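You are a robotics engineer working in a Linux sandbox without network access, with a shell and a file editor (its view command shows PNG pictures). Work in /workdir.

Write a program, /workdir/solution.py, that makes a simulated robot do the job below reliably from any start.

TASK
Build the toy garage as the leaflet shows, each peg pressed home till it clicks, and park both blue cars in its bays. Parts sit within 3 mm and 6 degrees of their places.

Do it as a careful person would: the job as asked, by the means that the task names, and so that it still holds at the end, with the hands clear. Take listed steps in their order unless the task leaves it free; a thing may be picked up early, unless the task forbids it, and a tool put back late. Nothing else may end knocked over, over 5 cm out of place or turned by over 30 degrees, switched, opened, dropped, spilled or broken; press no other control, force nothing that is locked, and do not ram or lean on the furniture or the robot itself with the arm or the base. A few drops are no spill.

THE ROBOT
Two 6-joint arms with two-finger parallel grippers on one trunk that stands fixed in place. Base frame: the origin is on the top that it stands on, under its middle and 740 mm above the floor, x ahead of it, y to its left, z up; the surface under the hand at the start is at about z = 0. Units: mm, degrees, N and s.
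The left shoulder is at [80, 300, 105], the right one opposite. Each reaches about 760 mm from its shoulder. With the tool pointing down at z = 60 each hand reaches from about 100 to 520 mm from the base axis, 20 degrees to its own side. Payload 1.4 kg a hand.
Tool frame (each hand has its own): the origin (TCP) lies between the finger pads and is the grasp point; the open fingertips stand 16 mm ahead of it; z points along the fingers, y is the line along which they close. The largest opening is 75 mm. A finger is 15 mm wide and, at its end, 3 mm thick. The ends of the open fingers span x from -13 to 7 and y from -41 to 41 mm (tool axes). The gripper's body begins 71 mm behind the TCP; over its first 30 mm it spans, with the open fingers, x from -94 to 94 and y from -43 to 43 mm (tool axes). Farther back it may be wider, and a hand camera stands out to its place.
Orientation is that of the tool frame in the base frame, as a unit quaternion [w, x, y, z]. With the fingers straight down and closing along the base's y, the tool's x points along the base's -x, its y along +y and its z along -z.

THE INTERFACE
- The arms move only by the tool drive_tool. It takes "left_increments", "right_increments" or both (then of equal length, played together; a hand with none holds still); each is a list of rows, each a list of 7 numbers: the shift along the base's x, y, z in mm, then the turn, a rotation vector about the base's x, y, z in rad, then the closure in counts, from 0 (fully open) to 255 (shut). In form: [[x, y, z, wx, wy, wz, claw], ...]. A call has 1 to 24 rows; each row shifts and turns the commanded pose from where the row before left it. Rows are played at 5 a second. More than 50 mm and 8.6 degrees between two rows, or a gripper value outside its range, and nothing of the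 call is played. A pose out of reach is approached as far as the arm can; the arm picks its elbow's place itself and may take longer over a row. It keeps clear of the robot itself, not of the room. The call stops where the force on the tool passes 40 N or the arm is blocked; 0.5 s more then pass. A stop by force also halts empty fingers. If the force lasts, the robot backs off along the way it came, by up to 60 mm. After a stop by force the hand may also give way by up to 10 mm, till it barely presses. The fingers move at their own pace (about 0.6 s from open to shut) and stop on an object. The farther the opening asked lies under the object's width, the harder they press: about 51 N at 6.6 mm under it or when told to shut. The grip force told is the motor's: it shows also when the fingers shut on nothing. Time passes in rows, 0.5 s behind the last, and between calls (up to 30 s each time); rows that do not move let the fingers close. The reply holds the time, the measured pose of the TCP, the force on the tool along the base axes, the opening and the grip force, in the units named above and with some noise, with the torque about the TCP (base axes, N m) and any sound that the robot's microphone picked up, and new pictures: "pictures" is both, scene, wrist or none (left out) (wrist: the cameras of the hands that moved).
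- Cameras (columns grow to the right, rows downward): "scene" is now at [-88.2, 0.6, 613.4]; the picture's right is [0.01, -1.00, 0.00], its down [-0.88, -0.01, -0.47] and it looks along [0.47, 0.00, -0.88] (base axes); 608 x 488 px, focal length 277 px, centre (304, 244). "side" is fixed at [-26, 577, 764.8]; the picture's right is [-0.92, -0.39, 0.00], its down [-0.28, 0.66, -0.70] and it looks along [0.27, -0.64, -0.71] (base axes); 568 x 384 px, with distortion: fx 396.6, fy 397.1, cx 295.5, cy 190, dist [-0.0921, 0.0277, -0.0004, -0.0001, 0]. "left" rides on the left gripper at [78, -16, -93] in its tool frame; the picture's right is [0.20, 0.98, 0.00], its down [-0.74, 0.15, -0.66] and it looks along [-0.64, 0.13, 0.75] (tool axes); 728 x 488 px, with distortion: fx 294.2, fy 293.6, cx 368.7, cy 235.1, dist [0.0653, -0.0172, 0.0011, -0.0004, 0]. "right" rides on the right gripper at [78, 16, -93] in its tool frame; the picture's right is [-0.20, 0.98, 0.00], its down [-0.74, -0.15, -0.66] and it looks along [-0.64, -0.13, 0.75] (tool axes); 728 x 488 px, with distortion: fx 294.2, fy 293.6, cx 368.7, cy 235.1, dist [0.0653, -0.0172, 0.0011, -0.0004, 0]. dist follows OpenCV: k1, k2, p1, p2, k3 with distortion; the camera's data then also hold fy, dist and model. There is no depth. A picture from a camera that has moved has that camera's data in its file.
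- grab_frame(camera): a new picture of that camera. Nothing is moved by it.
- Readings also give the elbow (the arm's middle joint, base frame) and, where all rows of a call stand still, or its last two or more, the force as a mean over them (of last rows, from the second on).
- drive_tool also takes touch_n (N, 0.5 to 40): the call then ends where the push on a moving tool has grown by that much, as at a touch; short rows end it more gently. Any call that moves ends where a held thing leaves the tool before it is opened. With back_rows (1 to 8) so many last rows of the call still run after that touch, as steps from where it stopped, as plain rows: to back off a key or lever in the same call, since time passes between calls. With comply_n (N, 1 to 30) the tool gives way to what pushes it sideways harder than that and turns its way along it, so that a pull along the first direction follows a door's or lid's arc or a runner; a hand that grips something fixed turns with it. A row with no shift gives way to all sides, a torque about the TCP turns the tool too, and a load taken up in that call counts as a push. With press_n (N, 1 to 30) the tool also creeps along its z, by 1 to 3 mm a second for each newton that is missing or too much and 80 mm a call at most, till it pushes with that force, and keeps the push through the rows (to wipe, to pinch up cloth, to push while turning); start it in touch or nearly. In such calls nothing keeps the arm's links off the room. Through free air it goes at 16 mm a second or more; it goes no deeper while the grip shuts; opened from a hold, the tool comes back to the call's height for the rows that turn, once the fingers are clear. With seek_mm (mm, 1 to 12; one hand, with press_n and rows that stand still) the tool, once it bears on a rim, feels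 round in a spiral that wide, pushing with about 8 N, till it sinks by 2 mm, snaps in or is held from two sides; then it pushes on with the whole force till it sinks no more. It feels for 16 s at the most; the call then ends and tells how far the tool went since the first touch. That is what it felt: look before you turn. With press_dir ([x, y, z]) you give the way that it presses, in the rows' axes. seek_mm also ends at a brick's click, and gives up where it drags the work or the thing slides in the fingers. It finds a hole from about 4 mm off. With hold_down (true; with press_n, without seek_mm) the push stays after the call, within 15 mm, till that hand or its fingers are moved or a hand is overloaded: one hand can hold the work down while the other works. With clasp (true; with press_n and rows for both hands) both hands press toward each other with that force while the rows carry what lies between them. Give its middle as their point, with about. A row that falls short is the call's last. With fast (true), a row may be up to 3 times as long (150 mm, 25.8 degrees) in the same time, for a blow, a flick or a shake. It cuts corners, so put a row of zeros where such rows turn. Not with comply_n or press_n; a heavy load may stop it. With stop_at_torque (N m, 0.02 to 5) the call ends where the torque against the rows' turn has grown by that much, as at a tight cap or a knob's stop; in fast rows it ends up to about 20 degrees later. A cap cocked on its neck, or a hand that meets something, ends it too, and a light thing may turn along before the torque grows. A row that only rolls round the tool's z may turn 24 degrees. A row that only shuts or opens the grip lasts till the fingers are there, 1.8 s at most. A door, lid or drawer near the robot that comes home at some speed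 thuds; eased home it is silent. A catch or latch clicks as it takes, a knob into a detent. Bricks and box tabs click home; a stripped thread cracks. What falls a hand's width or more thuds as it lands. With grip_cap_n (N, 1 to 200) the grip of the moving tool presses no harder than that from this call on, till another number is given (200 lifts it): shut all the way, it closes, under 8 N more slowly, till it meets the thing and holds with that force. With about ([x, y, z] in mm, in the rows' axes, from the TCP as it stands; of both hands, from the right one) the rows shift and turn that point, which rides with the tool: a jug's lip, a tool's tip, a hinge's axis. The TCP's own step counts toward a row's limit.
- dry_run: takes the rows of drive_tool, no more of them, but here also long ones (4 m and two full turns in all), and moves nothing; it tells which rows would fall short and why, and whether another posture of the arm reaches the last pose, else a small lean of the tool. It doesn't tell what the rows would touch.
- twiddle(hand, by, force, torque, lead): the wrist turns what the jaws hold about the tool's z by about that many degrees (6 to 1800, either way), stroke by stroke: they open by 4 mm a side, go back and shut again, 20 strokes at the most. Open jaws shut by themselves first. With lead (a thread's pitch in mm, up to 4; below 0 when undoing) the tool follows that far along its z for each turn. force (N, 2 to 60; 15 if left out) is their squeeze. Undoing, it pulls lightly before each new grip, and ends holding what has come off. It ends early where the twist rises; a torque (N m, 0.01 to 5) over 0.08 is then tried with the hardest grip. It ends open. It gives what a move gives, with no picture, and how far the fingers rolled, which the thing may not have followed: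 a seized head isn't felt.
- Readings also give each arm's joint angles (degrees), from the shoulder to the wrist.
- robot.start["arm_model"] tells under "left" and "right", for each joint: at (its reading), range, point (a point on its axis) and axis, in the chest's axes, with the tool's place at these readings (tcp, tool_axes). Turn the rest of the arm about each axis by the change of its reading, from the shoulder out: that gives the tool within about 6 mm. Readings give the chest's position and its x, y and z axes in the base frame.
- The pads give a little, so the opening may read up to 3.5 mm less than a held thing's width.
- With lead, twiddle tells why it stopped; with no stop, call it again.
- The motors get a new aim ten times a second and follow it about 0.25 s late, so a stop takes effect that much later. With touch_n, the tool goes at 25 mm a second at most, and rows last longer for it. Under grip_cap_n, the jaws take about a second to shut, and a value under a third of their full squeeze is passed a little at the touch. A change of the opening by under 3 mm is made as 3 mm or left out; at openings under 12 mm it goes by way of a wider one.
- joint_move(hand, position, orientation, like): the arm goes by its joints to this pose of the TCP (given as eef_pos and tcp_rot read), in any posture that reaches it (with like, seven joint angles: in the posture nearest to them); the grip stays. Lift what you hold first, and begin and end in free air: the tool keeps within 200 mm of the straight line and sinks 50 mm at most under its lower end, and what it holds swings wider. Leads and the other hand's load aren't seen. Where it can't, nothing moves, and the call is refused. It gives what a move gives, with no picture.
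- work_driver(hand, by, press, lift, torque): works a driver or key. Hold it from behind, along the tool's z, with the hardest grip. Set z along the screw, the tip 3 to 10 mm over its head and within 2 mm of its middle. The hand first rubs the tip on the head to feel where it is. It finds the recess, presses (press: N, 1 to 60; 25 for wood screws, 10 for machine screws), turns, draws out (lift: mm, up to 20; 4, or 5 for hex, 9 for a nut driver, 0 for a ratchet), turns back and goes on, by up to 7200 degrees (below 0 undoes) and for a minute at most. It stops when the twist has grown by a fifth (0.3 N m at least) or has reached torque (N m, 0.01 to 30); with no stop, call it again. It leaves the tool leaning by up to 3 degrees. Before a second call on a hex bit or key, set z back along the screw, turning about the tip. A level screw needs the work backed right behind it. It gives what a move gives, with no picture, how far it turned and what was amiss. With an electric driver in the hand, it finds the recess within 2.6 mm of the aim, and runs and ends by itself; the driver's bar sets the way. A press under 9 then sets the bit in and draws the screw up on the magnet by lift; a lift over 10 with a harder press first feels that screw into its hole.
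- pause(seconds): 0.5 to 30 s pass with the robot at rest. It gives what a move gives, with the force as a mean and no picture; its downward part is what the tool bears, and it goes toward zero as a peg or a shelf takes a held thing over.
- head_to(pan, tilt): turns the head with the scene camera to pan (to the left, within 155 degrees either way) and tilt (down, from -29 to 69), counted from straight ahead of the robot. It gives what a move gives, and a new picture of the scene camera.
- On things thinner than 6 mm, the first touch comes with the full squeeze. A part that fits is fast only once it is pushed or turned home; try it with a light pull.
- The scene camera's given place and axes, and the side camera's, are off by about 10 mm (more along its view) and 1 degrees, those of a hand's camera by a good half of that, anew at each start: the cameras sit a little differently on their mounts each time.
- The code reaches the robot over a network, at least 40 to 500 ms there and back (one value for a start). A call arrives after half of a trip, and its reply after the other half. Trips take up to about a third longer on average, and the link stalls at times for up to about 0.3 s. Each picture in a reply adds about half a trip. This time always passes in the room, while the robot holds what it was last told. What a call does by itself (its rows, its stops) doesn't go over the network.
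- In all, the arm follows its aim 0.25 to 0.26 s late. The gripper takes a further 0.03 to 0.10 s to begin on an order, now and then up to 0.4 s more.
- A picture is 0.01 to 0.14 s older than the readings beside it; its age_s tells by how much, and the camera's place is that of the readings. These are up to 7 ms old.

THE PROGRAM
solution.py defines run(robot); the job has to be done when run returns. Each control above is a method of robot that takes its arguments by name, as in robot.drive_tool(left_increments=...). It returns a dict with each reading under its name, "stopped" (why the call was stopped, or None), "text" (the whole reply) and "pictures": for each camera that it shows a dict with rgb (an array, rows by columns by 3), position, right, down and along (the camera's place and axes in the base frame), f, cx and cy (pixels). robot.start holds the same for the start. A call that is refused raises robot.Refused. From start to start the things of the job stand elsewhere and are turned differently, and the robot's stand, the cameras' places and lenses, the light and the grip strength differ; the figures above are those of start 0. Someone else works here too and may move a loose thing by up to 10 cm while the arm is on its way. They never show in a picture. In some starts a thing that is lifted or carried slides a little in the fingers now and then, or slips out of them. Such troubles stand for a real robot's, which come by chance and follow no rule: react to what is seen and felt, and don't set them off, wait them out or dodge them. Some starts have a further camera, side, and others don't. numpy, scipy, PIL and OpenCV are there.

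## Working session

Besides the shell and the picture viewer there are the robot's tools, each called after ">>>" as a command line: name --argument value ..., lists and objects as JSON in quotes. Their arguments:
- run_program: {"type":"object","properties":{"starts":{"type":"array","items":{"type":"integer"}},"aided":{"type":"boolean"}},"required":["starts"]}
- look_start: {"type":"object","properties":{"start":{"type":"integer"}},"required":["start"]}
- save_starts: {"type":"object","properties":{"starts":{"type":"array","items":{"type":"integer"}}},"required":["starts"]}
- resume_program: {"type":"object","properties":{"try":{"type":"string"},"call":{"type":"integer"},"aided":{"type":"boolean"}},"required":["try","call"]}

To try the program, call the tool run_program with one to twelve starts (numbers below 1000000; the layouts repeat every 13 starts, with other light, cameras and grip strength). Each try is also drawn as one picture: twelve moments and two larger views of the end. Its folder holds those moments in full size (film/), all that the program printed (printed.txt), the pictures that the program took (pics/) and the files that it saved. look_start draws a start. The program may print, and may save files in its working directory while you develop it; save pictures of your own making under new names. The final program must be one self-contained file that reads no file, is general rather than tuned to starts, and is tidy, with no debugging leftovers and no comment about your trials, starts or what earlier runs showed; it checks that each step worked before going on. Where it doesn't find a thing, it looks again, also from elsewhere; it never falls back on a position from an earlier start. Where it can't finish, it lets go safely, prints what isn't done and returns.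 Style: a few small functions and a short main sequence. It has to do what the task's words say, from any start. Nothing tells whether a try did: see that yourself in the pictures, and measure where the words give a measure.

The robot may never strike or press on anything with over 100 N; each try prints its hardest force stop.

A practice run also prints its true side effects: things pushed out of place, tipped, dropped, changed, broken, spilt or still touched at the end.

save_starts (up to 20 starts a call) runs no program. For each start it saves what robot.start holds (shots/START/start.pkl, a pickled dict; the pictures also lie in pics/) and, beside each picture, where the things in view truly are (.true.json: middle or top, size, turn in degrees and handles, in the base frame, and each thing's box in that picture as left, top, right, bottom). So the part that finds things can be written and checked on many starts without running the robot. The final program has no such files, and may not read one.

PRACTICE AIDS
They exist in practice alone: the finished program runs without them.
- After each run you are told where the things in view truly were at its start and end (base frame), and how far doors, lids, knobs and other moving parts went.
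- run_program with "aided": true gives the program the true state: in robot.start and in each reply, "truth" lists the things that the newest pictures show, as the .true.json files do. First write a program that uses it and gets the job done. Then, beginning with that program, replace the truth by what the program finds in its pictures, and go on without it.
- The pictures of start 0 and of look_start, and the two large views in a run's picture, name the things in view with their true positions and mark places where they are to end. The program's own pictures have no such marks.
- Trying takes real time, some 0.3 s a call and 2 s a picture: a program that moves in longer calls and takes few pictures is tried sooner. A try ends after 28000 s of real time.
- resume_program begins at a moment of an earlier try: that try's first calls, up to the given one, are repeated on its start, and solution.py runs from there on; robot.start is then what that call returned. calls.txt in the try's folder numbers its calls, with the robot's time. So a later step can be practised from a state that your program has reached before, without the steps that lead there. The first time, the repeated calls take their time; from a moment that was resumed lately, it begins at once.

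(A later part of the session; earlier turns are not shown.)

```bash
cd /workdir; cat src/f_room.py src/g_plan.py
```

```text
# ---------------------------------------------------------------- room to move

def finger_balls():
    """Balls (x, y, z, radius) that fill one finger of the shut hand."""
    balls = []
    for z, back, thickness, count in ((14, -4.5, 2.6, 3), (9, -9.5, 3.7, 4), (3, -15, 4.9, 5), (-4, -21, 6.2, 5),
                                      (-12, -29, 7.7, 5), (-22, -38, 11, 5), (-34, -48, 15, 4), (-48, -58, 21, 4)):
        for share in np.linspace(0, 1, count):
            r = thickness / 2 * (1 - 0.4 * share)
            balls.append((6.6 - r + share * (back + 2 * r - 6.6), r + max(0, -0.06 * z), z, r))
    return np.array(balls)


FINGER_BALLS = finger_balls()
PALM_BALLS = np.array([*[(x, y, -76, 17) for x in (-80, -55, -30, -7) for y in (-36, -12, 12, 36)],
                       *[(-44, 0, z, 32) for z in range(-205, -100, 25)], (-80, 0, -105, 24),
                       (79, 15, -93, 21), (79, -15, -93, 21), (5, 0, -118, 14), (30, 0, -110, 16), (55, 0, -102, 18)])
LINK_BALLS = {3: [(66, 0, 62, 44), (74, 0, 0, 36), (0, 0, 0, 42)],
              2: [(0, 0, 0, 55), *[(x, 0, 60, 38) for x in (50, 100, 150, 200)]],
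              1: [(0, 0, z, 42) for z in (70, 120, 170, 220)]}
PARKED = np.array([0, -35, 100, 55, 0, 0])


def hand_balls(gap):
    finger = FINGER_BALLS + np.multiply.outer(gap, [0, 0.5, 0, 0])[..., None, :]
    palm = np.broadcast_to(PALM_BALLS, np.shape(gap) + PALM_BALLS.shape)
    return np.concatenate([finger, finger * [1, -1, 1, 1], palm], -2)


def body_balls(arm, q, hand):
    """Middles and radii of the balls that fill the hand and the arm in these postures."""
    frames = arm.frames(q)
    groups = [(frames[-1], hand)] + [(frames[k], np.array(balls)) for k, balls in LINK_BALLS.items()]
    return (np.concatenate([apply(frame, balls[..., :3]) for frame, balls in groups], -2),
            np.concatenate([balls[..., 3].reshape(-1, balls.shape[-2])[0] for _, balls in groups]))


def apart(middles, radii, other_middles, other_radii):
    """How far each ball is from the nearest of the others."""
    a, b = middles.astype(np.float32), other_middles.astype(np.float32)
    squares = (a * a).sum(-1)[..., None] - 2 * a @ b.T + (b * b).sum(-1)
    return (np.sqrt(np.maximum(squares, 0)) - other_radii.astype(np.float32)).min(-1) - radii


def off_column(arm, middles, radii):
    """How far an arm's balls beyond the upper arm are from its own foot."""
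    return apart(middles, radii, apply(arm.foot, [(0, 0, 40), (0, 0, 110)]), np.array([65, 65]))[..., :-4]


class Bench:
    """The two arms, the parts and what stands around them."""

    def __init__(self, robot):
        self.robot, self.parts, self.base, self.rng, self.mishaps = robot, [], None, np.random.default_rng(0), 0
        self.arms = [Arm(robot, 'left', 1), Arm(robot, 'right', -1)]

    def other(self, arm):
        return self.arms[arm is self.arms[0]]

    def fence(self, back):
        """Keeps the arms off the head's stand, the leaflet behind the kit, the walls and the things beside the trays."""
        self.room = Solids([lathe([(60, -50), (60, 70)]), block(170, 64, -50, 700, -53),
                            prism([(back, 0), (back + 165, 255), (900, 255), (900, -50), (back, -50)], 520, self.middle),
                            block(200, 3000, -50, 900, back + 340), block(3000, 200, -50, 900, 0, self.middle - 770),
                            block(900, 1000, -50, 85, 630, self.middle + 935)])
        for arm in self.arms:
            choices = PARKED + np.outer([50, 35, 20, 0], [arm.side, 0, 0, 0, 0, 0])
            middles, radii = body_balls(arm, choices, hand_balls(75))
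            arm.parked = choices[np.minimum((self.room.distance(middles) - radii).min(1), 50).argmax()]

    def clearance(self, arm, q, hand, floor=4, ignore=None, other=None):
        """How far the arm with these hand balls stays from everything, in each posture; 50 at most."""
        middles, radii = body_balls(arm, q, hand)
        rim = np.full(len(radii), 10.0)
        rim[:70] = np.tile(np.interp(FINGER_BALLS[:, Z], [-34, -4, 9], [10, 0, -3]), 2)
        rim[len(hand_balls(0)):hand.shape[-2]], rim[-4:] = 0, -60
        room = np.minimum(middles[..., Z] - radii - rim - np.asarray(floor)[..., None], 50)
        room = np.minimum(room, self.room.distance(middles) - radii)
        room[..., :-4] = np.minimum(room[..., :-4], off_column(arm, middles, radii))
        mate = self.other(arm)
        beside, sizes = body_balls(mate, mate.parked if other is None else other, hand_balls(mate.gap))
        near = np.minimum.reduce([norm(middles - beside[k]) for k in (0, 86, -8, -3)]) < radii + 190
        room[near] = np.minimum(room[near], apart(middles[near], 0, beside, sizes) - np.broadcast_to(radii, near.shape)[near])
        for part in self.parts:
            if part is not ignore and part.carrier is not arm:
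                near = ((middles - part.centre) ** 2).sum(-1) < (part.shape.radius + radii + 35) ** 2
                distance = part.shape.solids.distance(apply(inv(part.pose), middles[near]))
                room[near] = np.minimum(room[near], distance - np.broadcast_to(radii, near.shape)[near])
        return room.min(-1)

    def laden(self, arm):
        """The hand's balls as it is now, with what it holds."""
        points = apply(arm.load.place, np.r_[arm.load.shape.points[:70], arm.load.shape.box]) if arm.load else np.zeros((0, 3))
        return np.r_[hand_balls(arm.gap), np.c_[points, np.ones(len(points))]]

    def route(self, arm, goal, floor=4):
        """Two postures by way of which the arm gets to the goal with room to spare."""
        rng, hand, ends = self.rng, self.laden(arm), np.array([arm.lagging, goal])
        other = self.other(arm).lagging
        first, last = self.clearance(arm, ends, hand, floor, other=other)
        shares = np.r_[np.arange(0, 1, 1 / 7), np.arange(1, 2, 1 / 20), np.linspace(2, 3, 8)]
        blend = np.maximum(1 - abs(shares[:, None] - np.arange(4)), 0)
        vias = ends - np.mgrid[0:37:12, 0:37:12].reshape(2, -1).T[..., None] * [0, 1, 0, 0, 0, 0]
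        for spread in (1, 1, 0.7, 0.7, 0.5, 0.5, 0.3, 0.3, 0):
            vias = np.clip(vias, np.minimum(JOINT_LOW, ends), np.maximum(JOINT_HIGH, ends))
            ways = blend @ np.insert(vias, [0, 2], ends, axis=1)
            gone = np.cumsum(norm(np.diff(arm.frames(ways)[-1][..., :3, 3], axis=1, prepend=np.tile(
                arm.pose[:3, 3], (len(ways), 1, 1)))), axis=1)
            left = gone[:, -1:] - gone
            height = np.maximum(floor, np.minimum(75, 0.4 * np.minimum(gone, left) - 15))
            wanted = np.minimum(30, np.minimum(first + 0.25 * gone, last + 0.25 * left)) - 3
            lack = np.maximum(wanted - self.clearance(arm, ways, hand, height, other=other), 0)
            best = (gone[:, -1] + abs(np.diff(ways, axis=1)).sum((1, 2)) + 40 * lack.max(1) + 5 * lack.sum(1)).argmin()
            if lack[best].max() < 3 or not spread:
                break
            vias = vias[best] + np.r_[np.zeros((1, 2, 6)), rng.normal(size=(24, 2, 6)) * spread * [12, 12, 15, 20, 20, 30]
                                      * (rng.random((24, 2, 6)) < 0.5)]
        if self.clearance(arm, ways[best], hand, floor, other=other).min() < min(first, last, 12) - 3:
            raise Trouble(f'no free way for the {arm.name} arm')
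        return vias[best]

    def travel(self, arm, goal, floor=4):
        if abs(goal - arm.lagging).max() > 2.5:
            arm.drift = EYE
            arm.follow([*self.route(arm, goal, floor), goal], 36)

    def park(self, arm):
        self.travel(arm, arm.parked)

    def view(self, arm, picture):
        balls = [np.column_stack(body_balls(a, a.lagging, hand_balls(a.gap)))[-7 if a is arm else 0:] for a in self.arms]
        columns = [(60, 300 * side, z, 45) for side in BOTH for z in (20, 70, 120)] + [(0, 0, 20, 58), (-10, 0, 90, 40)]
        return View(picture, arm, np.concatenate([*balls, columns]))

    def look(self, arm):
        arm.drive(pictures='wrist')
        return self.view(arm, arm.picture)

    def outlooks(self, arm, target, floor):
        """Postures from which the hand's camera sees the target, with a cost for each."""
        azimuth, slant, roll, distance = self.rng.uniform([0, 0, 0, 190], [360, 48, 360, 360], (1500, 4)).T
        cameras = shift(*target) @ turn(Z, azimuth) @ turn(Y, 180 + slant) @ turn(Z, roll) @ shift(0, 0, -distance)
        q = arm.solve(cameras @ turn(X, -20) @ inv(arm.camera))
        k = np.flatnonzero(slack_of(q) > 6)
        k = k[self.clearance(arm, q[k], self.laden(arm), floor) > 35] if len(k) else k
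        return q[k], (distance[k] / 220) ** 2 + (slant[k] / 45) ** 2


# ---------------------------------------------------------------- choosing grasps

PLAY = 13  # by how much the fingers are wider than the part on their way in and out
BACK_OFF = shift(0, 0, -np.array([0, 20, 40, 60]))
HAND_OVER_COST = 5
FINGERTIP = np.array([1, 0, 16])


class Grasps:
    """The ways to hold one kind of part: the tool's pose in the part's frame, the width and a cost."""

    def __init__(self, shape):
        found = []
        for point, closing, width, cost in shape.grips:
            across = unit(np.cross(closing, (0, 0, -1) if abs(closing[Z]) < 0.5 else (0, 1, 0)))
            frame = shift(*point)
            frame[:3, :3] = np.c_[across, closing, np.cross(across, closing)]
            around = (frame @ turn(Y, np.arange(0, 360, 15))[:, None] @ turn(Z, [0, 180])).reshape(-1, 4, 4)
            for depth, extra in shape.depths:
                poses = around @ shift(0, 0, -depth)
                shut, wide = hand_balls(width + 1), hand_balls(min(width + PLAY, 75))
                fits = (shape.solids.distance(apply(poses, shut[:, :3])) - shut[:, 3]).min(1) > -0.2
                room = (shape.solids.distance(apply(poses[:, None] @ BACK_OFF, wide[:, :3])) - wide[:, 3]).min((1, 2))
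                found += [(poses[k], width, cost + extra + max(4 - room[k], 0) / 3) for k in np.flatnonzero(fits & (room > 0.8))]
        self.poses, self.widths, self.costs = map(np.array, zip(*found))
        self.gaps, self.known_pairs = np.minimum(self.widths + PLAY, 75), None

    def meeting(self, pose, gap, among=slice(None)):
        """The cost of a hand-over between a hand at that pose and one with each of the grasps."""
        own, others = hand_balls(gap), inv(pose) @ self.poses[among]
        k = np.flatnonzero(others[:, Z, Z] < 0.5)
        balls = hand_balls(self.gaps[among][k])
        room = np.zeros(len(others))
        room[k] = apart(apply(others[k], balls[..., :3]), balls[..., 3], own[:, :3], own[:, 3]).min(1, initial=50)
        return np.where(room > 2.5, HAND_OVER_COST + (np.maximum(9 - room, 0) / 4) ** 2, np.inf)

    def pairs(self):
        if self.known_pairs is None:
            self.known_pairs = np.full((len(self.poses),) * 2, np.inf)
            for k, (pose, gap) in enumerate(zip(self.poses, self.gaps)):
                self.known_pairs[k, k:] = self.known_pairs[k:, k] = self.meeting(pose, gap, slice(k, None))
        return self.known_pairs


def cramped(q):
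    """The cost of being near the joints' limits somewhere on each way."""
    slack = slack_of(q).min(-1)
    return np.where(slack > 1, (np.maximum(12 - slack, 0) / 7) ** 2, np.inf)


def stop_costs(bench, arm, part, tools, gaps, floor):
    """The cost of coming to each of the tool poses with open fingers and of lifting from there."""
    q = arm.solve(np.concatenate([tools[:, None] @ BACK_OFF, raised(tools, 35)[:, None]], 1))
    costs = cramped(q) + (1 + tools[:, Z, Z]) * 2
    k = np.flatnonzero(np.isfinite(costs))
    if len(k):
        room = bench.clearance(arm, q[k], hand_balls(gaps[k])[:, None], floor, part).min(1)
        costs[k] += np.where(room > 1.5, (np.maximum(8 - room, 0) / 4) ** 2, np.inf)
    return costs, q[:, 0]


def press_costs(arm, q, point):
    """The cost of pushing down on the point from each posture: the more the arm gives, the higher."""
    frames = arm.frames(q)
    pressing = q + strain(frames, point, -25 * UPRIGHT)
    give = norm(arm.frames(pressing)[-1][..., :3, 3] - frames[-1][..., :3, 3])
    room = off_column(arm, *body_balls(arm, pressing, hand_balls(20))).min(-1)
    costs = (give / 55) ** 2 + (np.maximum(give - 85, 0) / 10) ** 2 + (np.maximum(35 - room, 0) / 12) ** 2
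    return cramped(pressing[:, None] * 0.95) + np.nan_to_num(costs)


def seat_costs(bench, arm, part, seat, grasps, gaps):
    """The cost of bringing the part home with each grasp, for each of its turns that look alike."""
    poses = seat @ part.shape.turns[:, None]
    tools = (poses @ grasps).reshape(-1, 4, 4)
    costs, q = stop_costs(bench, arm, part, tools, np.tile(gaps, len(poses)), 4)
    if part.shape not in (CAR, DECK):
        socket = apply(seat, part.shape.socket)
        costs += press_costs(arm, q, socket) + (norm(apply(tools, (0, 0, 6))[:, :2] - socket[:2]) / 12) ** 2
    return costs.reshape(len(poses), -1)


def choose_thumb(bench, point):
    """The arm and the tool's pose for pressing on a point with the shut fingertips."""
    azimuth, slant, roll = bench.rng.uniform(0, [360, 40, 360], (1200, 3)).T
    tools = shift(*point) @ turn(Z, azimuth) @ turn(Y, 180 + slant) @ turn(Z, roll) @ shift(*-FINGERTIP)
    costs = []
    for arm in bench.arms:
        stop, q = stop_costs(bench, arm, None, raised(tools, 8), np.zeros(len(tools)), 4)
        costs.append(stop + press_costs(arm, q, point) + np.nan_to_num(abs(q - arm.lagging).sum(1)) / 200)
    if not np.isfinite(np.min(costs)):
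        raise Trouble('no way to press on the deck')
    arm, number = np.unravel_index(np.argmin(costs), np.shape(costs))
    dbg('thumb', point, bench.arms[arm].name, tools[number][:3, 2], np.min(costs))  #dbg
    return bench.arms[arm], tools[number]


def costs_to_go(bench, part, seat, hand_overs):
    """For each arm and grasp, the least cost of getting the part into the seat with up to so many hand-overs."""
    grasps = GRASPS[part.shape]
    costs = np.array([seat_costs(bench, arm, part, seat, grasps.poses, grasps.gaps).min(0) + 1.5 * grasps.costs
                      for arm in bench.arms])
    for _ in range(hand_overs):
        costs = np.minimum(costs, (grasps.pairs() + costs[::-1, None]).min(2) + grasps.costs)
    return costs


def choose_pick(bench, parts, seat):
    """The best of the parts to take for the seat, the arm for it and the grasp's number."""
    grasps = GRASPS[parts[0].shape]
    picks = np.array([[stop_costs(bench, arm, part, part.pose @ grasps.poses, grasps.gaps, part.lowest)[0]
                       for arm in bench.arms] for part in parts])
    picks += bench.rng.random(picks.shape) * bench.mishaps
    for hand_overs in (0, 3):
        costs = picks + costs_to_go(bench, parts[0], seat, hand_overs)
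        if costs.min() < HAND_OVER_COST + 2 or hand_overs and np.isfinite(costs.min()):
            part, arm, number = np.unravel_index(costs.argmin(), costs.shape)
            return parts[part], bench.arms[arm], number
    raise Trouble(f'no way to take a {parts[0].shape.name} to its place')


def choose_hand_over(bench, part, costs):
    """Of the other hand's grasps with these costs: the best that both arms can meet at, with the giver's posture."""
    giver, taker, grasps = part.carrier, bench.other(part.carrier), GRASPS[part.shape]
    places = shift(*bench.rng.uniform([190, -130, 130], [400, 130, 290], (4000, 3)).T)
    places[:, :3, :3] = Rotation.random(len(places), bench.rng).as_matrix()
    places = places @ shift(*-part.shape.centre)
    giving = giver.solve((places @ inv(part.place))[:, None] @ BACK_OFF[[0, 3]])
    effort = cramped(giving) + np.nan_to_num(abs(giving[:, 0] - giver.lagging).sum(1)) / 300 + places[:, Z, 3] / 150
    places, giving, effort = (values[np.isfinite(effort)] for values in (places, giving, effort))
    best = (np.inf, None, None)
    for number in np.argsort(costs)[:12]:
        if costs[number] + effort.min(initial=np.inf) < best[0]:
            taking = taker.solve((places @ grasps.poses[number])[:, None] @ BACK_OFF[[0, 3]])
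            total = costs[number] + effort + cramped(taking)
            for k in np.argsort(total)[:15]:
                if total[k] < best[0] and all(
                        bench.clearance(arm, q[k], hand, 60, part).min() > 20 for arm, q, hand in
                        ((giver, giving, bench.laden(giver)), (taker, taking, hand_balls(grasps.gaps[number])))):
                    middles, radii = body_balls(giver, giving[k, 0], hand_balls(giver.gap))
                    others, sizes = body_balls(taker, taking[k, 0], hand_balls(grasps.gaps[number]))
                    if min(apart(middles[-12:], radii[-12:], others, sizes).min(),
                           apart(others[-12:], sizes[-12:], middles, radii).min()) > 25:
                        best = (total[k], number, giving[k, 0])
    return best


GRASPS = {shape: Grasps(shape) for shape in (PUMP, PILLAR, DECK, RAMP, SIGN, LAMP, CAR, RAIL)}
```

```bash
cd /workdir; cat src/h_survey.py src/j_main.py
```

```text
# ---------------------------------------------------------------- looking round

def find_base(bench):
    """Finds the base roughly with the head's camera, turning the head if need be."""
    reply = bench.robot.start
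    for pan in (0, 35, -35, None):
        view = View(reply['pictures']['scene'])
        found = candidates([view], BASE, (60, -480), (560, 480), 0)
        if found and found[0][0] > 0.6:
            base = found[0][1]
            right_way_round([view], base)
            base.place = raised(base.place, -base.place[Z, 3])
            return base
        if pan is not None:
            reply = bench.robot.head_to(pan=pan, tilt=62)
    raise Trouble('the base is not to be seen')


def look_at(bench, arm, targets, earlier=(), floor=90):
    """Takes a picture of each target that the arm can look at, each from a posture unlike the earlier ones."""
    views = []
    for target in targets:
        postures, costs = bench.outlooks(arm, target, floor)
        if len(postures):
            known = np.array([arm.parked] + [view.q for view in [*earlier, *views] if view.arm is arm])
            change = postures[:, None] - known
            novelty = np.hypot(norm(change / [90, 60, 60, 60, 35, 130]), change[..., 1:4].sum(-1) / 25).min(1)
            effort = abs(postures - arm.lagging).sum(1) / 600
            bench.travel(arm, postures[(costs + effort - 2 * np.minimum(novelty, 1.3)).argmin()], floor)
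            views.append(bench.look(arm))
    return views


def tour(bench):
    """Pictures of the base and of the table to both sides of it."""
    views, middle = [], bench.middle
    for arm in bench.arms:
        on_base = apply(bench.base.pose, [(-70, 0, 14), (0, 40, 14), (70, 0, 14), (0, -40, 14)])
        beside = [(x, middle + y * arm.side, 30) for x, y in ((250, 220), (220, 370), (420, 360), (430, 240))]
        across = [(x, middle - 250 * arm.side, 20) for x in (410, 260) if arm.side * middle > 100]
        bench.travel(bench.other(arm), bench.other(arm).parked, 90)
        views += look_at(bench, arm, [*across[::-1], *on_base, *beside])
    return views


KIT = {BASE: 1, DECK: 1, RAMP: 1, PILLAR: 4, CAR: 2, SIGN: 1, RAIL: 2, PUMP: 2, LAMP: 2}
LOOSE = np.array([5, 5, 2.5, 1.5, 1.5, 5])
FLAT = np.array([15, 15, 0.01, 0.01, 0.01, 2])
FIXED = np.full(6, 0.05)


def missing(bench):
    counts = {shape: count - sum(part.shape is shape for part in bench.parts) for shape, count in KIT.items()}
    return {shape: count for shape, count in counts.items() if count > 0}


def clash(part, other):
    """Whether the two would be in each other."""
    inner = part.shape.points - part.shape.outward * part.shape.depth[:, None]
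    return (other.shape.solids.distance(apply(inv(other.pose) @ part.pose, inner)) < 0.5).mean() > 0.1


def floors_at(bench, shape, low, high):
    """The heights at which a part of that kind may rest between two corners."""
    plates = [part for part in bench.parts if part.shape in (BASE, DECK) and shape not in (BASE, DECK)
              and (abs(part.centre[:2] - (low + high) / 2) < (high - low) / 2 + 100).all()]
    return [2, *[14] * (shape is DECK), *[apply(part.pose, part.shape.key)[Z] + 1.5 for part in plates]]


def spot(bench, views, shape, low, high, floors, witnesses=2, least=0.66):
    """Adds to the bench those missing parts of a kind that enough views bear out. Returns the doubtful ones."""
    options, doubtful = [], []
    for floor in floors:
        for score, part in candidates(views, shape, low, high, floor, bench.parts, 3 * missing(bench)[shape] + 3):
            if score > 0.3:
                near = copies(facing(views, part))
                if shape in (BASE, DECK):
                    right_way_round(near, part)
                share, _ = adjust(near, {part: LOOSE}, bench.parts, slack=2 * SLACK)[part]
                sightings = [Sighting(view, part, bench.parts, 2) for view in near]
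                options.append((score, share, sum(s.count > 30 and s.hits > least * s.count for s in sightings), part))
                part.quality = options[-1][:3]  #dbg
    for score, share, clear, part in sorted(options, key=lambda option: -option[0] - option[1]):
        if shape in missing(bench) and not any(clash(part, other) for other in bench.parts + doubtful):
            if clear >= witnesses and share > least:
                bench.parts.append(part)
            elif clear and score > 0.4:
                doubtful.append(part)
    return doubtful if shape in missing(bench) else []


def spot_trays(bench, views, low, high):
    """Adds the trays to the bench, so that the fingers keep off their rims."""
    cells = np.mgrid[low[X]:high[X]:2, low[Y]:high[Y]:2, 9:10].transpose(1, 2, 3, 0)
    tinted, seen = votes(views, BROWN, cells.reshape(-1, 3))
    brown = cv2.morphologyEx(np.uint8(tinted / seen > 0.55).reshape(cells.shape[:2]), cv2.MORPH_OPEN, np.ones((2, 2)))
    for blob in cv2.findContours(cv2.dilate(brown, np.ones((7, 7))), cv2.RETR_EXTERNAL, cv2.CHAIN_APPROX_SIMPLE)[0]:
        middle, sides, angle = cv2.minAreaRect(np.float32(low + 2 * blob[:, 0, ::-1] - 1))
        frame, options = shift(*middle) @ turn(Z, angle + 90 * (sides[0] < sides[1])), []
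        for shape in TRAYS:
            spare = np.sort(sides)[::-1] - 12 - shape.size[:2]
            for corner in np.array(block(*spare, 0, 0)[::2]) if abs(spare - 20).max() < 45 else ():
                part = Part(shape, frame @ shift(*corner))
                options.append((adjust(copies(views), {part: FLAT}, bench.parts, (6, 3, 2), slack=FIXED)[part][0], part))
        if options:
            bench.parts.append(max(options, key=lambda pair: pair[0])[1])
            dbg('  tray', six(bench.parts[-1].place), np.round([o[0] for o in options], 2))  #dbg


def calibrate(bench, views):
    """Finds the arms' errors, first from the base alone, then also from the parts to both sides of it."""
    base = bench.base
    for arm in bench.arms:
        find_camera(arm, [view for view in views if view.arm is arm])
    whole = [view for view in views if view.shows(apply(base.pose, BASE.points)).mean() > 0.55
             and norm(view.pose[:3, 3] - base.centre) < 420]
    whole = [view for view in whole if align(view, [base], [15, 15, 15, 2, 2, 3]) > 0.55]
    if any(sum(view.arm is arm for view in whole) < 2 for arm in bench.arms):
        raise Trouble("the hands' cameras do not show the base")
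    adjust(whole, {base: FLAT}, (), (8, 5, 3, 2), bench.arms)
    for view in views:
        view.place(view.slack)
    for shape, floor in ((DECK, 14), (PILLAR, 2), (CAR, 2), (RAIL, 2)):
        spot(bench, views, shape, base.centre[:2] - 480, base.centre[:2] + 480, [floor], 1, 0.55)
    refine(bench, views, (8, 6, 4, 3, 2))
    bench.parts = [base]


def refine(bench, views, reaches):
    adjust(views, {part: FLAT if part is bench.base else LOOSE for part in bench.parts}, bench.parts, reaches, bench.arms)


def search(bench, views, near, doubtful=()):
    """Looks round, starting near that point, till the whole kit is known."""
    middle = bench.middle
    cells = np.mgrid[-20:500:40, middle - 460:middle + 461:40, 15:16].reshape(3, -1).T
    looks, visited = sum(view.covers(cells) for view in views) + np.zeros(len(cells)), [np.full(3, 9e3)]
    for _ in range(30):
        if missing(bench):
            hints = [part.centre for part in doubtful if (norm(np.array(visited) - part.centre) < 25).sum() < 2]
            target = hints[0] if hints else cells[(norm(cells - near) + 250 * looks).argmin()]
            visited.append(target)
            looks += norm(cells - target) < 50
            seen = look_anywhere(bench, target, views)
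            dbg('  search', target, len(seen), {s.name: n for s, n in missing(bench).items()}, len(doubtful))  #dbg
            if seen:
                views += seen
                looks += seen[0].covers(cells)
                low, high = target[:2] - 170, target[:2] + 170
                doubtful = [part for part in doubtful if part.shape in missing(bench) and norm(part.centre - target) > 100]
                for shape in missing(bench):
                    doubtful += spot(bench, views, shape, low, high, floors_at(bench, shape, low, high))
                del views[:-24]


def look_anywhere(bench, target, earlier):
    """A picture of the target by the nearer arm that can look at it."""
    for arm in sorted(bench.arms, key=lambda arm: abs(norm(arm.foot[:2, 3] - target[:2]) - 220)):
        if len(bench.outlooks(arm, target, 90)[0]) > 3:
            bench.park(bench.other(arm))
            return look_at(bench, arm, [target], earlier[-2:])
    return []


def survey(bench):
    """Finds the base, the arms' errors and all the parts."""
    bench.base = find_base(bench)
    bench.parts, bench.middle = [bench.base], bench.base.centre[Y]
    bench.fence(440)
    views = tour(bench)
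    calibrate(bench, views)
    low, high, doubtful = np.array([-60, bench.middle - 520]), np.array([520, bench.middle + 480]), []
    for shape in missing(bench):
        doubtful += spot(bench, views, shape, low, high, [14 if shape is DECK else 2])
    refine(bench, views, (3, 2))
    search(bench, views, np.median([part.centre for part in bench.parts], 0), doubtful)
    refine(bench, views, (3, 2))
    spot_trays(bench, views, low, high + 20)
    bench.fence(max(440, *[part.centre[X] + 20 for part in bench.parts]))


# ---------------------------------------------------------------- the job

def on_deck(x, y):
    return shift(x - 61, y, 90)


# The leaflet's steps: a kind of part and its seats on the base.
STEPS = [(PUMP, [shift(x, 0, 14) for x in (-85, -37)]),
         (PILLAR, [shift(x, y, 14) for x in (-122, 0) for y in (-68, 68)]),
         (DECK, [shift(-61, 0, 84)]),
         (RAMP, [shift(75.4, 0, 14)]),
         (SIGN, [on_deck(-62, 0)]),
         (LAMP, [on_deck(-62, y) for y in (-41, 41)]),
         (CAR, [on_deck(0, y) for y in (-34, 34)]),
         (RAIL, [on_deck(0, y) for y in (-73, 73)])]


def jobs(bench):
    """The seats in the leaflet's order; within a step, the far ones first."""
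    return [(shape, seat) for shape, seats in STEPS for seat in sorted(seats, key=lambda s: -(bench.base.pose @ s)[X, 3])]


def count_built(bench):
    return sum(part.carrier is bench.base for part in bench.parts)


def persist(bench, shape, seat):
    """Mounts one part, recovering from mishaps."""
    built, trouble = count_built(bench), None
    for bench.mishaps in range(7):
        try:
            if trouble:
                recover(bench, trouble)
            if count_built(bench) == built:
                mount(bench, shape, seat)
            return
        except Trouble as mishap:
            print(mishap)
            trouble = mishap
    raise trouble


def run(robot):
    bench = Bench(robot)
    survey(bench)
    for shape, seat in jobs(bench):
        persist(bench, shape, seat)
```

```bash
cd /workdir; cat src/i_skills.py
```

```text
# ---------------------------------------------------------------- handling parts

HELD = np.array([3, 0.5, 3, 0.7, 4, 0.7])
STILL_HELD = np.array([0.7, 0.4, 0.7, 0.5, 1, 0.5])
RESTING = np.array([1, 1, 1, 0.7, 0.7, 1.5])
SLIDING = np.array([1.5, 1.5, 0.01, 0.01, 0.01, 1])
ASTRAY = np.array([3, 3, 3, 0.6, 0.6, 0.6])


class Gone(Trouble):
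    """A part is not where it was."""

    def __init__(self, part):
        super().__init__(f'a {part.shape.name} is not where it was')
        self.part = part


def track(bench, view, part, doubts, spread):
    """Fits a part where it was, or nearby if it clearly fits better there. Returns the share found of its outline."""
    others, fits = [other for other in bench.parts if other is not part], []
    for scale in (0, 1, 2):
        trial = copy.copy(part)
        if scale:
            snap([view], trial, scale * spread, 2.5 * scale)
        share, count = adjust(copies([view]), {trial: spread if scale else doubts}, others, (3, 2, 2), slack=FIXED)[trial]
        fits.append((share * min(1, count / 25) - 0.1 * bool(scale), share, trial.place))
    dbg('      track', part.shape.name, count, np.round([f[1] for f in fits], 2))  #dbg
    _, share, part.place = max(fits, key=lambda fit: fit[0])
    return share if count > 12 else 1


def agreement(found):
    """Above zero if the outlines were mostly found."""
    return sum((share - 0.45) * count for part, (share, count) in found.items() if part.shape not in TRAYS)


def bearings(bench, arm, marks=(), rough=False, target=None, grip=STILL_HELD):
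    """Takes a picture and corrects by it the arm's reckoning, the marks' places and that of the hand's load.

    Returns the share found of each mark's outline, and the number of samples looked for.
    """
    view, load, found = bench.look(arm), arm.load, {}
    dbg_state(bench, arm, marks, rough)  #dbg
    if load:
        slid = load.place @ arm.grasp
        load.place = twist(np.r_[slid[:3, 3], rotvec(slid)] * [1, 0, 1, 0, 1, 0]) @ inv(arm.grasp)
        if arm.gap < 1.5 or track(bench, view, load, grip, HELD) < 0.4:
            raise Gone(load)
    shown = [part for part in marks if view.shows(apply(part.pose, part.shape.points[:60])).mean() > 0.1]
    if shown:
        doubts = {part: FIXED if part.carrier else SLIDING if part.shape in (BASE, *TRAYS) else RESTING for part in shown}
        places, fits = [part.place for part in shown], []
        for spread in ([0, 0, 0, 0, 0, 0], [4, 4, 4, 1, 1, 1], [9, 9, 9, 1.5, 1.5, 1.5])[rough:]:
            for part, place in zip(shown, places):
                part.place = place
            view.place()
            if any(spread):
                align(view, [part for part in shown if part.shape not in TRAYS] or shown, spread)
            found = adjust([view], doubts, bench.parts, (6, 4, 2.5, 2)[not rough:], slack=ASTRAY)
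            fits.append((agreement(found), found, view.slack, [part.place for part in shown]))
            if min(share + (count < 30 or part.shape in TRAYS) for part, (share, count) in found.items()) > 0.6:
                break
        _, found, slack, places = max(fits, key=lambda fit: fit[0])
        view.place(slack)
        for part, place in zip(shown, places):
            part.place = place
        if target in shown:
            found[target] = track(bench, view, target, LOOSE / 2, LOOSE), found[target][1]
        if agreement(found) > 0:
            arm.drift = view.tool @ inv(arm.pose) @ arm.drift
    dbg_view(bench, arm, view, found)  #dbg
    return found


def take(bench, arm, part, number, marks):
    """Brings the open hand round the part, looking twice on the way, and shuts it."""
    grasps = GRASPS[part.shape]
    grasp, arm.leeway = grasps.poses[number], grasps.gaps[number]
    arm.open(arm.leeway)
    bench.travel(arm, arm.solve(part.pose @ grasp @ BACK_OFF[3]), min(part.lowest, 4))
    for k, ahead in enumerate((BACK_OFF[1], EYE)):
        found = bearings(bench, arm, marks, not k, None if part.carrier else part)
        for mark, (share, count) in found.items():
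            if count > 25 and share < 0.45 if mark is part else count > 80 and share < 0.2 and mark.shape in KIT and not bench.mishaps:
                raise Trouble(f'the {arm.name} hand does not see what it is to take') if mark.carrier else Gone(mark)
        if k:
            arm.settle(part.pose @ grasp @ BACK_OFF[1], (0, 0, 10), [2.5, 2.5, 4, 4, 4, 4], tries=2)
        arm.line(part.pose @ grasp @ ahead)
    arm.settle(part.pose @ grasp, (0, 0, 5), [1.5, 1.5, 1.5, 3, 3, 3], tries=2)
    dbg('  at grasp', six(inv(part.pose @ grasp) @ arm.pose), arm.force)  #dbg
    arm.open(0)
    dbg('  gap', arm.gap, grasps.widths[number], arm.force)  #dbg
    if arm.gap < 1.5 or abs(arm.gap + 0.9 - grasps.widths[number]) > 2.5:
        let_go(arm)
        raise Trouble(f'the {arm.name} hand has missed') if part.carrier else Gone(part)
    arm.load, arm.grasp = part, grasp
    part.attach(arm)


def let_go(arm):
    """Opens the hand a little and draws it back."""
    arm.load = None
    arm.open(arm.leeway)
    arm.line(arm.pose @ BACK_OFF[3], 16)


def fetch(bench, shape, seat):
    """Picks up whichever loose part of that kind suits the seat best."""
    loose = [part for part in bench.parts if part.shape is shape and not part.carrier]
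    if not loose:
        raise Trouble(f'no {shape.name} is to be seen')
    part, arm, number = choose_pick(bench, loose, bench.base.pose @ seat)
    dbg('pick', part.shape.name, part.centre, arm.name, number, (part.pose @ GRASPS[part.shape].poses[number])[:3, 2])  #dbg
    bench.park(bench.other(arm))
    part.source = part.centre
    take(bench, arm, part, number, [p for p in bench.parts if not p.carrier and norm(p.centre - part.centre) < max(130, p.shape.radius + 30)])
    arm.line(raised(arm.pose, 35))
    bearings(bench, arm, grip=HELD / 2)
    return part


def hand_over(bench, part, number, posture):
    giver, taker = part.carrier, bench.other(part.carrier)
    dbg('hand over', number, posture)  #dbg
    bench.travel(giver, posture)
    bearings(bench, giver)
    take(bench, taker, part, number, [part])
    let_go(giver)
    bearings(bench, taker, grip=HELD)
    bench.park(giver)


def pass_on(bench, part, seat):
    """Passes the part from hand to hand till it is held so that it can be seated. Returns the seat, turned to suit."""
    for hand_overs in (3, 2, 1, 0):
        arm = part.carrier
        direct = seat_costs(bench, arm, part, bench.base.pose @ seat, inv(part.place)[None], np.array([arm.leeway]))[:, 0]
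        dbg('  direct', arm.name, direct)  #dbg
        if direct.min() < HAND_OVER_COST + 1 or not hand_overs:
            break
        costs = costs_to_go(bench, part, bench.base.pose @ seat, hand_overs - 1)[int(arm is bench.arms[0])]
        costs += GRASPS[part.shape].meeting(inv(part.place), arm.leeway) + bench.rng.random(len(costs)) * bench.mishaps
        cost, number, posture = choose_hand_over(bench, part, costs)
        dbg('  via', costs.min(), cost)  #dbg
        if cost >= direct.min():
            break
        hand_over(bench, part, number, posture)
    if not np.isfinite(direct.min()):
        set_aside(bench, part.carrier)
        raise Gone(part)
    return seat @ part.shape.turns[direct.argmin()]


def set_aside(bench, arm):
    """Lays what the hand holds on a free spot of the table, near where it came from."""
    part, count = arm.load, 1500
    spots = bench.rng.uniform([150, bench.middle - 400, 4], [420, bench.middle + 400, 4], (count, 3))
    spots[:count // 5, :2] = part.source[:2]
    rests = np.array(part.shape.rests)[bench.rng.integers(len(part.shape.rests), size=count)]
    poses = shift(*spots.T) @ turn(Z, bench.rng.uniform(0, 360, count)) @ rests
    tools = poses @ inv(part.place)
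    costs = stop_costs(bench, arm, part, tools, np.full(count, arm.leeway), 2)[0] + norm(spots - part.source) / 100
    for other in bench.parts:
        if other is not part:
            room = other.shape.solids.distance(apply(inv(other.pose) @ poses, part.shape.points[:60])).min(1)
            costs[room < 12] = np.inf
    if np.isfinite(costs.min()):
        bench.travel(arm, arm.solve(raised(tools[costs.argmin()], 35)))
    for _ in range(60):
        if arm.force[Z] < 3 and part.lowest > -2:
            arm.line(raised(arm.pose, -max(4, part.lowest - 20)))
    part.attach(None)
    let_go(arm)


def push(arm, tool, point):
    """Pushes ever harder, straight down, from that pose of the tool. Tells whether something has snapped home."""
    q = arm.solve(tool)
    try:
        for force in (10, 17, 22, 27, 31):
            if 'snap' not in arm.heard:
                arm.drive([q + arm.sag + strain(arm.frames(q), apply(tool, point), -force * UPRIGHT)], 2)
                dbg('  press', force, apply(arm.pose, point) - apply(tool, point), arm.force)  #dbg
    except Trouble as stop:
        print(stop)
    arm.drive([q + arm.sag])
    return 'snap' in arm.heard


def thumb(bench, spot):
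    """Presses with shut fingertips on a spot given in the base's frame. Tells whether something has snapped home."""
    base = bench.base
    arm, tool = choose_thumb(bench, apply(base.pose, spot))
    tool = inv(base.pose) @ tool
    bench.park(bench.other(arm))
    arm.open(0)
    bench.travel(arm, arm.solve(raised(base.pose @ tool, 30)))
    if agreement(bearings(bench, arm, [part for part in bench.parts if part.carrier is base and part.shape is DECK], True)) <= 0:
        raise Gone(base)
    arm.line(raised(base.pose @ tool, 6))
    arm.settle(raised(base.pose @ tool, 5), FINGERTIP, [1.5, 1.5, 2.5, 5, 5, 5], tries=2)
    arm.line(base.pose @ tool)
    arm.heard = ''
    snapped = push(arm, base.pose @ tool, FINGERTIP)
    arm.line(raised(arm.pose, 30))
    return snapped


PEG_HEIGHT = {PUMP: 9, PILLAR: 10, DECK: 12, RAMP: 9, SIGN: 9, LAMP: 9, RAIL: 8, CAR: 0}
STAND_OFF = 3


class Seating:
    """Bringing a held part into its seat."""

    def __init__(self, bench, part, seat):
        self.bench, self.part, self.seat, self.arm = bench, part, seat, part.carrier
        self.socket, self.contact = shift(*part.shape.socket), PEG_HEIGHT[part.shape]
        self.marks = [p for p in bench.parts if bench.base in (p, p.carrier) and (p.place[Z, 3] > 80) == (seat[Z, 3] > 85)]

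    @property
    def home(self):
        """The tool's pose when the part is seated."""
        return self.bench.base.pose @ self.seat @ inv(self.part.place)

    @property
    def point(self):
        """The socket, in the tool's frame."""
        return (self.part.place @ self.socket)[:3, 3]

    @property
    def off(self):
        """How far the socket is from its place."""
        return apply(self.arm.pose, self.point) - apply(self.home, self.point)

    def look(self, rough=False):
        found = bearings(self.bench, self.arm, self.marks, rough)
        if agreement(found) <= 0:
            raise Gone(self.bench.base)
        dbg('  off', self.off, rotvec(self.arm.pose @ inv(self.home)))  #dbg

    def approach(self):
        """Comes to stand just over the seat; the ramp comes from the side, to keep off the deck."""
        aside = shift(*self.bench.base.pose[:3, X] * 16 * (self.part.shape is RAMP))
        self.bench.travel(self.arm, self.arm.solve(aside @ raised(self.home, self.contact + 28)))
        self.look(rough=True)
        self.arm.line(raised(self.home, self.contact + STAND_OFF + 1.5))

    def aim(self, offset):
        """Lines the socket up with that offset from its place, on the arc that the shoulder alone will take it."""
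        arc = jacobian(self.arm.frames(self.arm.lagging), apply(self.arm.pose, self.point))[1]
        slant, lean = arc[:2] / arc[Z], min(2, 55 / self.part.shape.radius)
        goal = shift(*offset + slant * STAND_OFF, self.contact + STAND_OFF) @ self.home
        self.arm.settle(goal, self.point, [0.45, 0.45, 1.5, 1.3 * lean, 1.3 * lean, 0.8 * lean], slant, 4)
        return arc[Z]

    def peck(self, offset):
        """Lowers the part onto its peg and, if it catches there, jiggles it. Tells whether it has slipped over it."""
        arm, shoulder = self.arm, np.eye(6)[1]
        sinking = self.aim(offset)
        dbg('  aimed', offset, self.off, rotvec(self.arm.pose @ inv(self.home)))  #dbg
        stroke = (self.contact - 6 - self.off[Z]) / sinking
        arm.drive([arm.q + arm.sag + shoulder * (arm.friction + stroke * share) for share in np.linspace(0, 1, 5)], 2)
        dbg('  pecked', self.off, arm.force)  #dbg
        if self.off[Z] > self.contact - 4:
            frames, socket, pressing = arm.frames(arm.q), apply(arm.pose, self.point), arm.aim
            circle = turn(Z, np.arange(0, 720, 45))[:, :3, X] * min(2.2, 1 + 0.3 * arm.force[Z])
            arm.drive([*[pressing + strain(frames, socket, force) for force in circle], pressing])
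            dbg('  jiggled', self.off, arm.force)  #dbg
        if self.off[Z] > self.contact - 4:
            self.look()
        return self.off[Z] < self.contact - 3

    def press(self):
        """Pushes the part home; the deck, with its four pegs, is only lowered."""
        self.arm.line(self.home)
        dbg('  down', self.off, self.arm.force)  #dbg
        return self.part.shape is DECK or push(self.arm, self.home, self.point)

    def press_home(self):
        """Tries where the peg most likely is, by what was seen and by where the part has landed so far."""
        self.approach()
        self.arm.heard = ''
        sight = unit(self.home[:3, :3] @ (self.arm.camera[:3, 3] - self.point))
        pegs = self.bench.rng.normal(size=(1500, 4)) @ np.r_[0.6 * np.eye(3), [1.3 * sight]]
        near, odds = abs(pegs[:, None, :2] - pegs[:200, :2]).max(2) < 0.9, np.ones(len(pegs))
        for k in range(8):
            self.look()
            if self.peck(pegs[(odds @ near).argmax(), :2] * bool(k)) and self.press():
                return
            miss = self.off - pegs - self.contact * UPRIGHT
            odds *= np.where(abs(miss[:, :2]).max(1) < 1, 0.25, 1) * (np.exp(-miss[:, Z] ** 2 / 2) + 0.1)
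            self.arm.line(raised(self.arm.pose, self.contact + STAND_OFF + 2 - self.off[Z]))
        raise Trouble(f'the {self.part.shape.name} does not go home')

    def set_down(self):
        self.approach()
        self.look()
        sinking = self.aim(np.zeros(2))
        self.arm.drive([self.arm.q + self.arm.sag + np.eye(6)[1] * (self.arm.friction - (self.off[Z] + 2) / sinking)], 3)
        dbg('  down', self.off, self.arm.force)  #dbg
        self.arm.relax()


def mount(bench, shape, seat):
    """Brings one part of that kind into the seat."""
    part = next((arm.load for arm in bench.arms if arm.load), None) or fetch(bench, shape, seat)
    seat = pass_on(bench, part, seat)
    arm, seating = part.carrier, Seating(bench, part, seat)
    dbg('seat', arm.name, seating.home[:3, 2], six(inv(part.place)))  #dbg
    if shape is CAR:
        seating.set_down()
        part.attach(None)
        let_go(arm)
        share, _ = bearings(bench, arm, [*seating.marks, part], target=part)[part]
        off = inv(bench.base.pose @ seat) @ part.pose
        dbg('  parked', six(off))  #dbg
        if share < 0.45:
            raise Gone(part)
        if norm(off[:2, 3]) > 2.2 or norm(rotvec(off)) > 4:
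            raise Trouble('the car stands askew')
        part.carrier, part.place = bench.base, seat
    else:
        seating.press_home()
        part.carrier, part.place = bench.base, seat
        let_go(arm)


def refind_base(bench):
    """Looks for the base again, with all that is built on it."""
    base, views = bench.base, []
    arm = next((arm for arm in bench.arms if arm.load), min(bench.arms, key=lambda arm: norm(arm.foot[:3, 3] - base.centre)))
    bench.park(bench.other(arm))
    views = look_at(bench, arm, apply(base.pose, [(60, 0, 14), (0, 0, 14), (-60, 0, 14)]), floor=170)
    found = candidates(views, BASE, base.centre - 220, base.centre + 220, 0)
    if not found or found[0][0] < 0.4:
        raise Trouble('the base is not to be seen')
    place = raised(found[0][1].place, -found[0][1].place[Z, 3])
    base.place = max(place, place @ turn(Z, 180), key=lambda pose: pose[:3, X] @ base.place[:3, X])
    adjust(views, {base: FLAT}, bench.parts)


def recover(bench, trouble):
    """Gets the hands free and the picture of the table right again."""
    gone = getattr(trouble, 'part', None)
    for arm in bench.arms:
        if arm.load:
            arm.drive(still=3)
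            if arm.gap < 1.5:
                gone, arm.load = arm.load, None
                gone.attach(None)
                arm.open(arm.leeway)
            elif arm.load is gone:
                set_aside(bench, arm)
    for arm in sorted(bench.arms, key=lambda arm: bool(arm.load)):
        if abs(arm.lagging - arm.parked).max() > 5:
            arm.line(raised(arm.pose, 25) if arm.load else arm.pose @ BACK_OFF[2])
    if gone is bench.base:
        refind_base(bench)
    elif gone:
        bench.parts.remove(gone)
    if missing(bench):
        search(bench, [], (gone or bench.base).centre * [1, 1, 0])
    for arm in bench.arms:
        if bench.other(arm).load:
            bench.park(arm)
```

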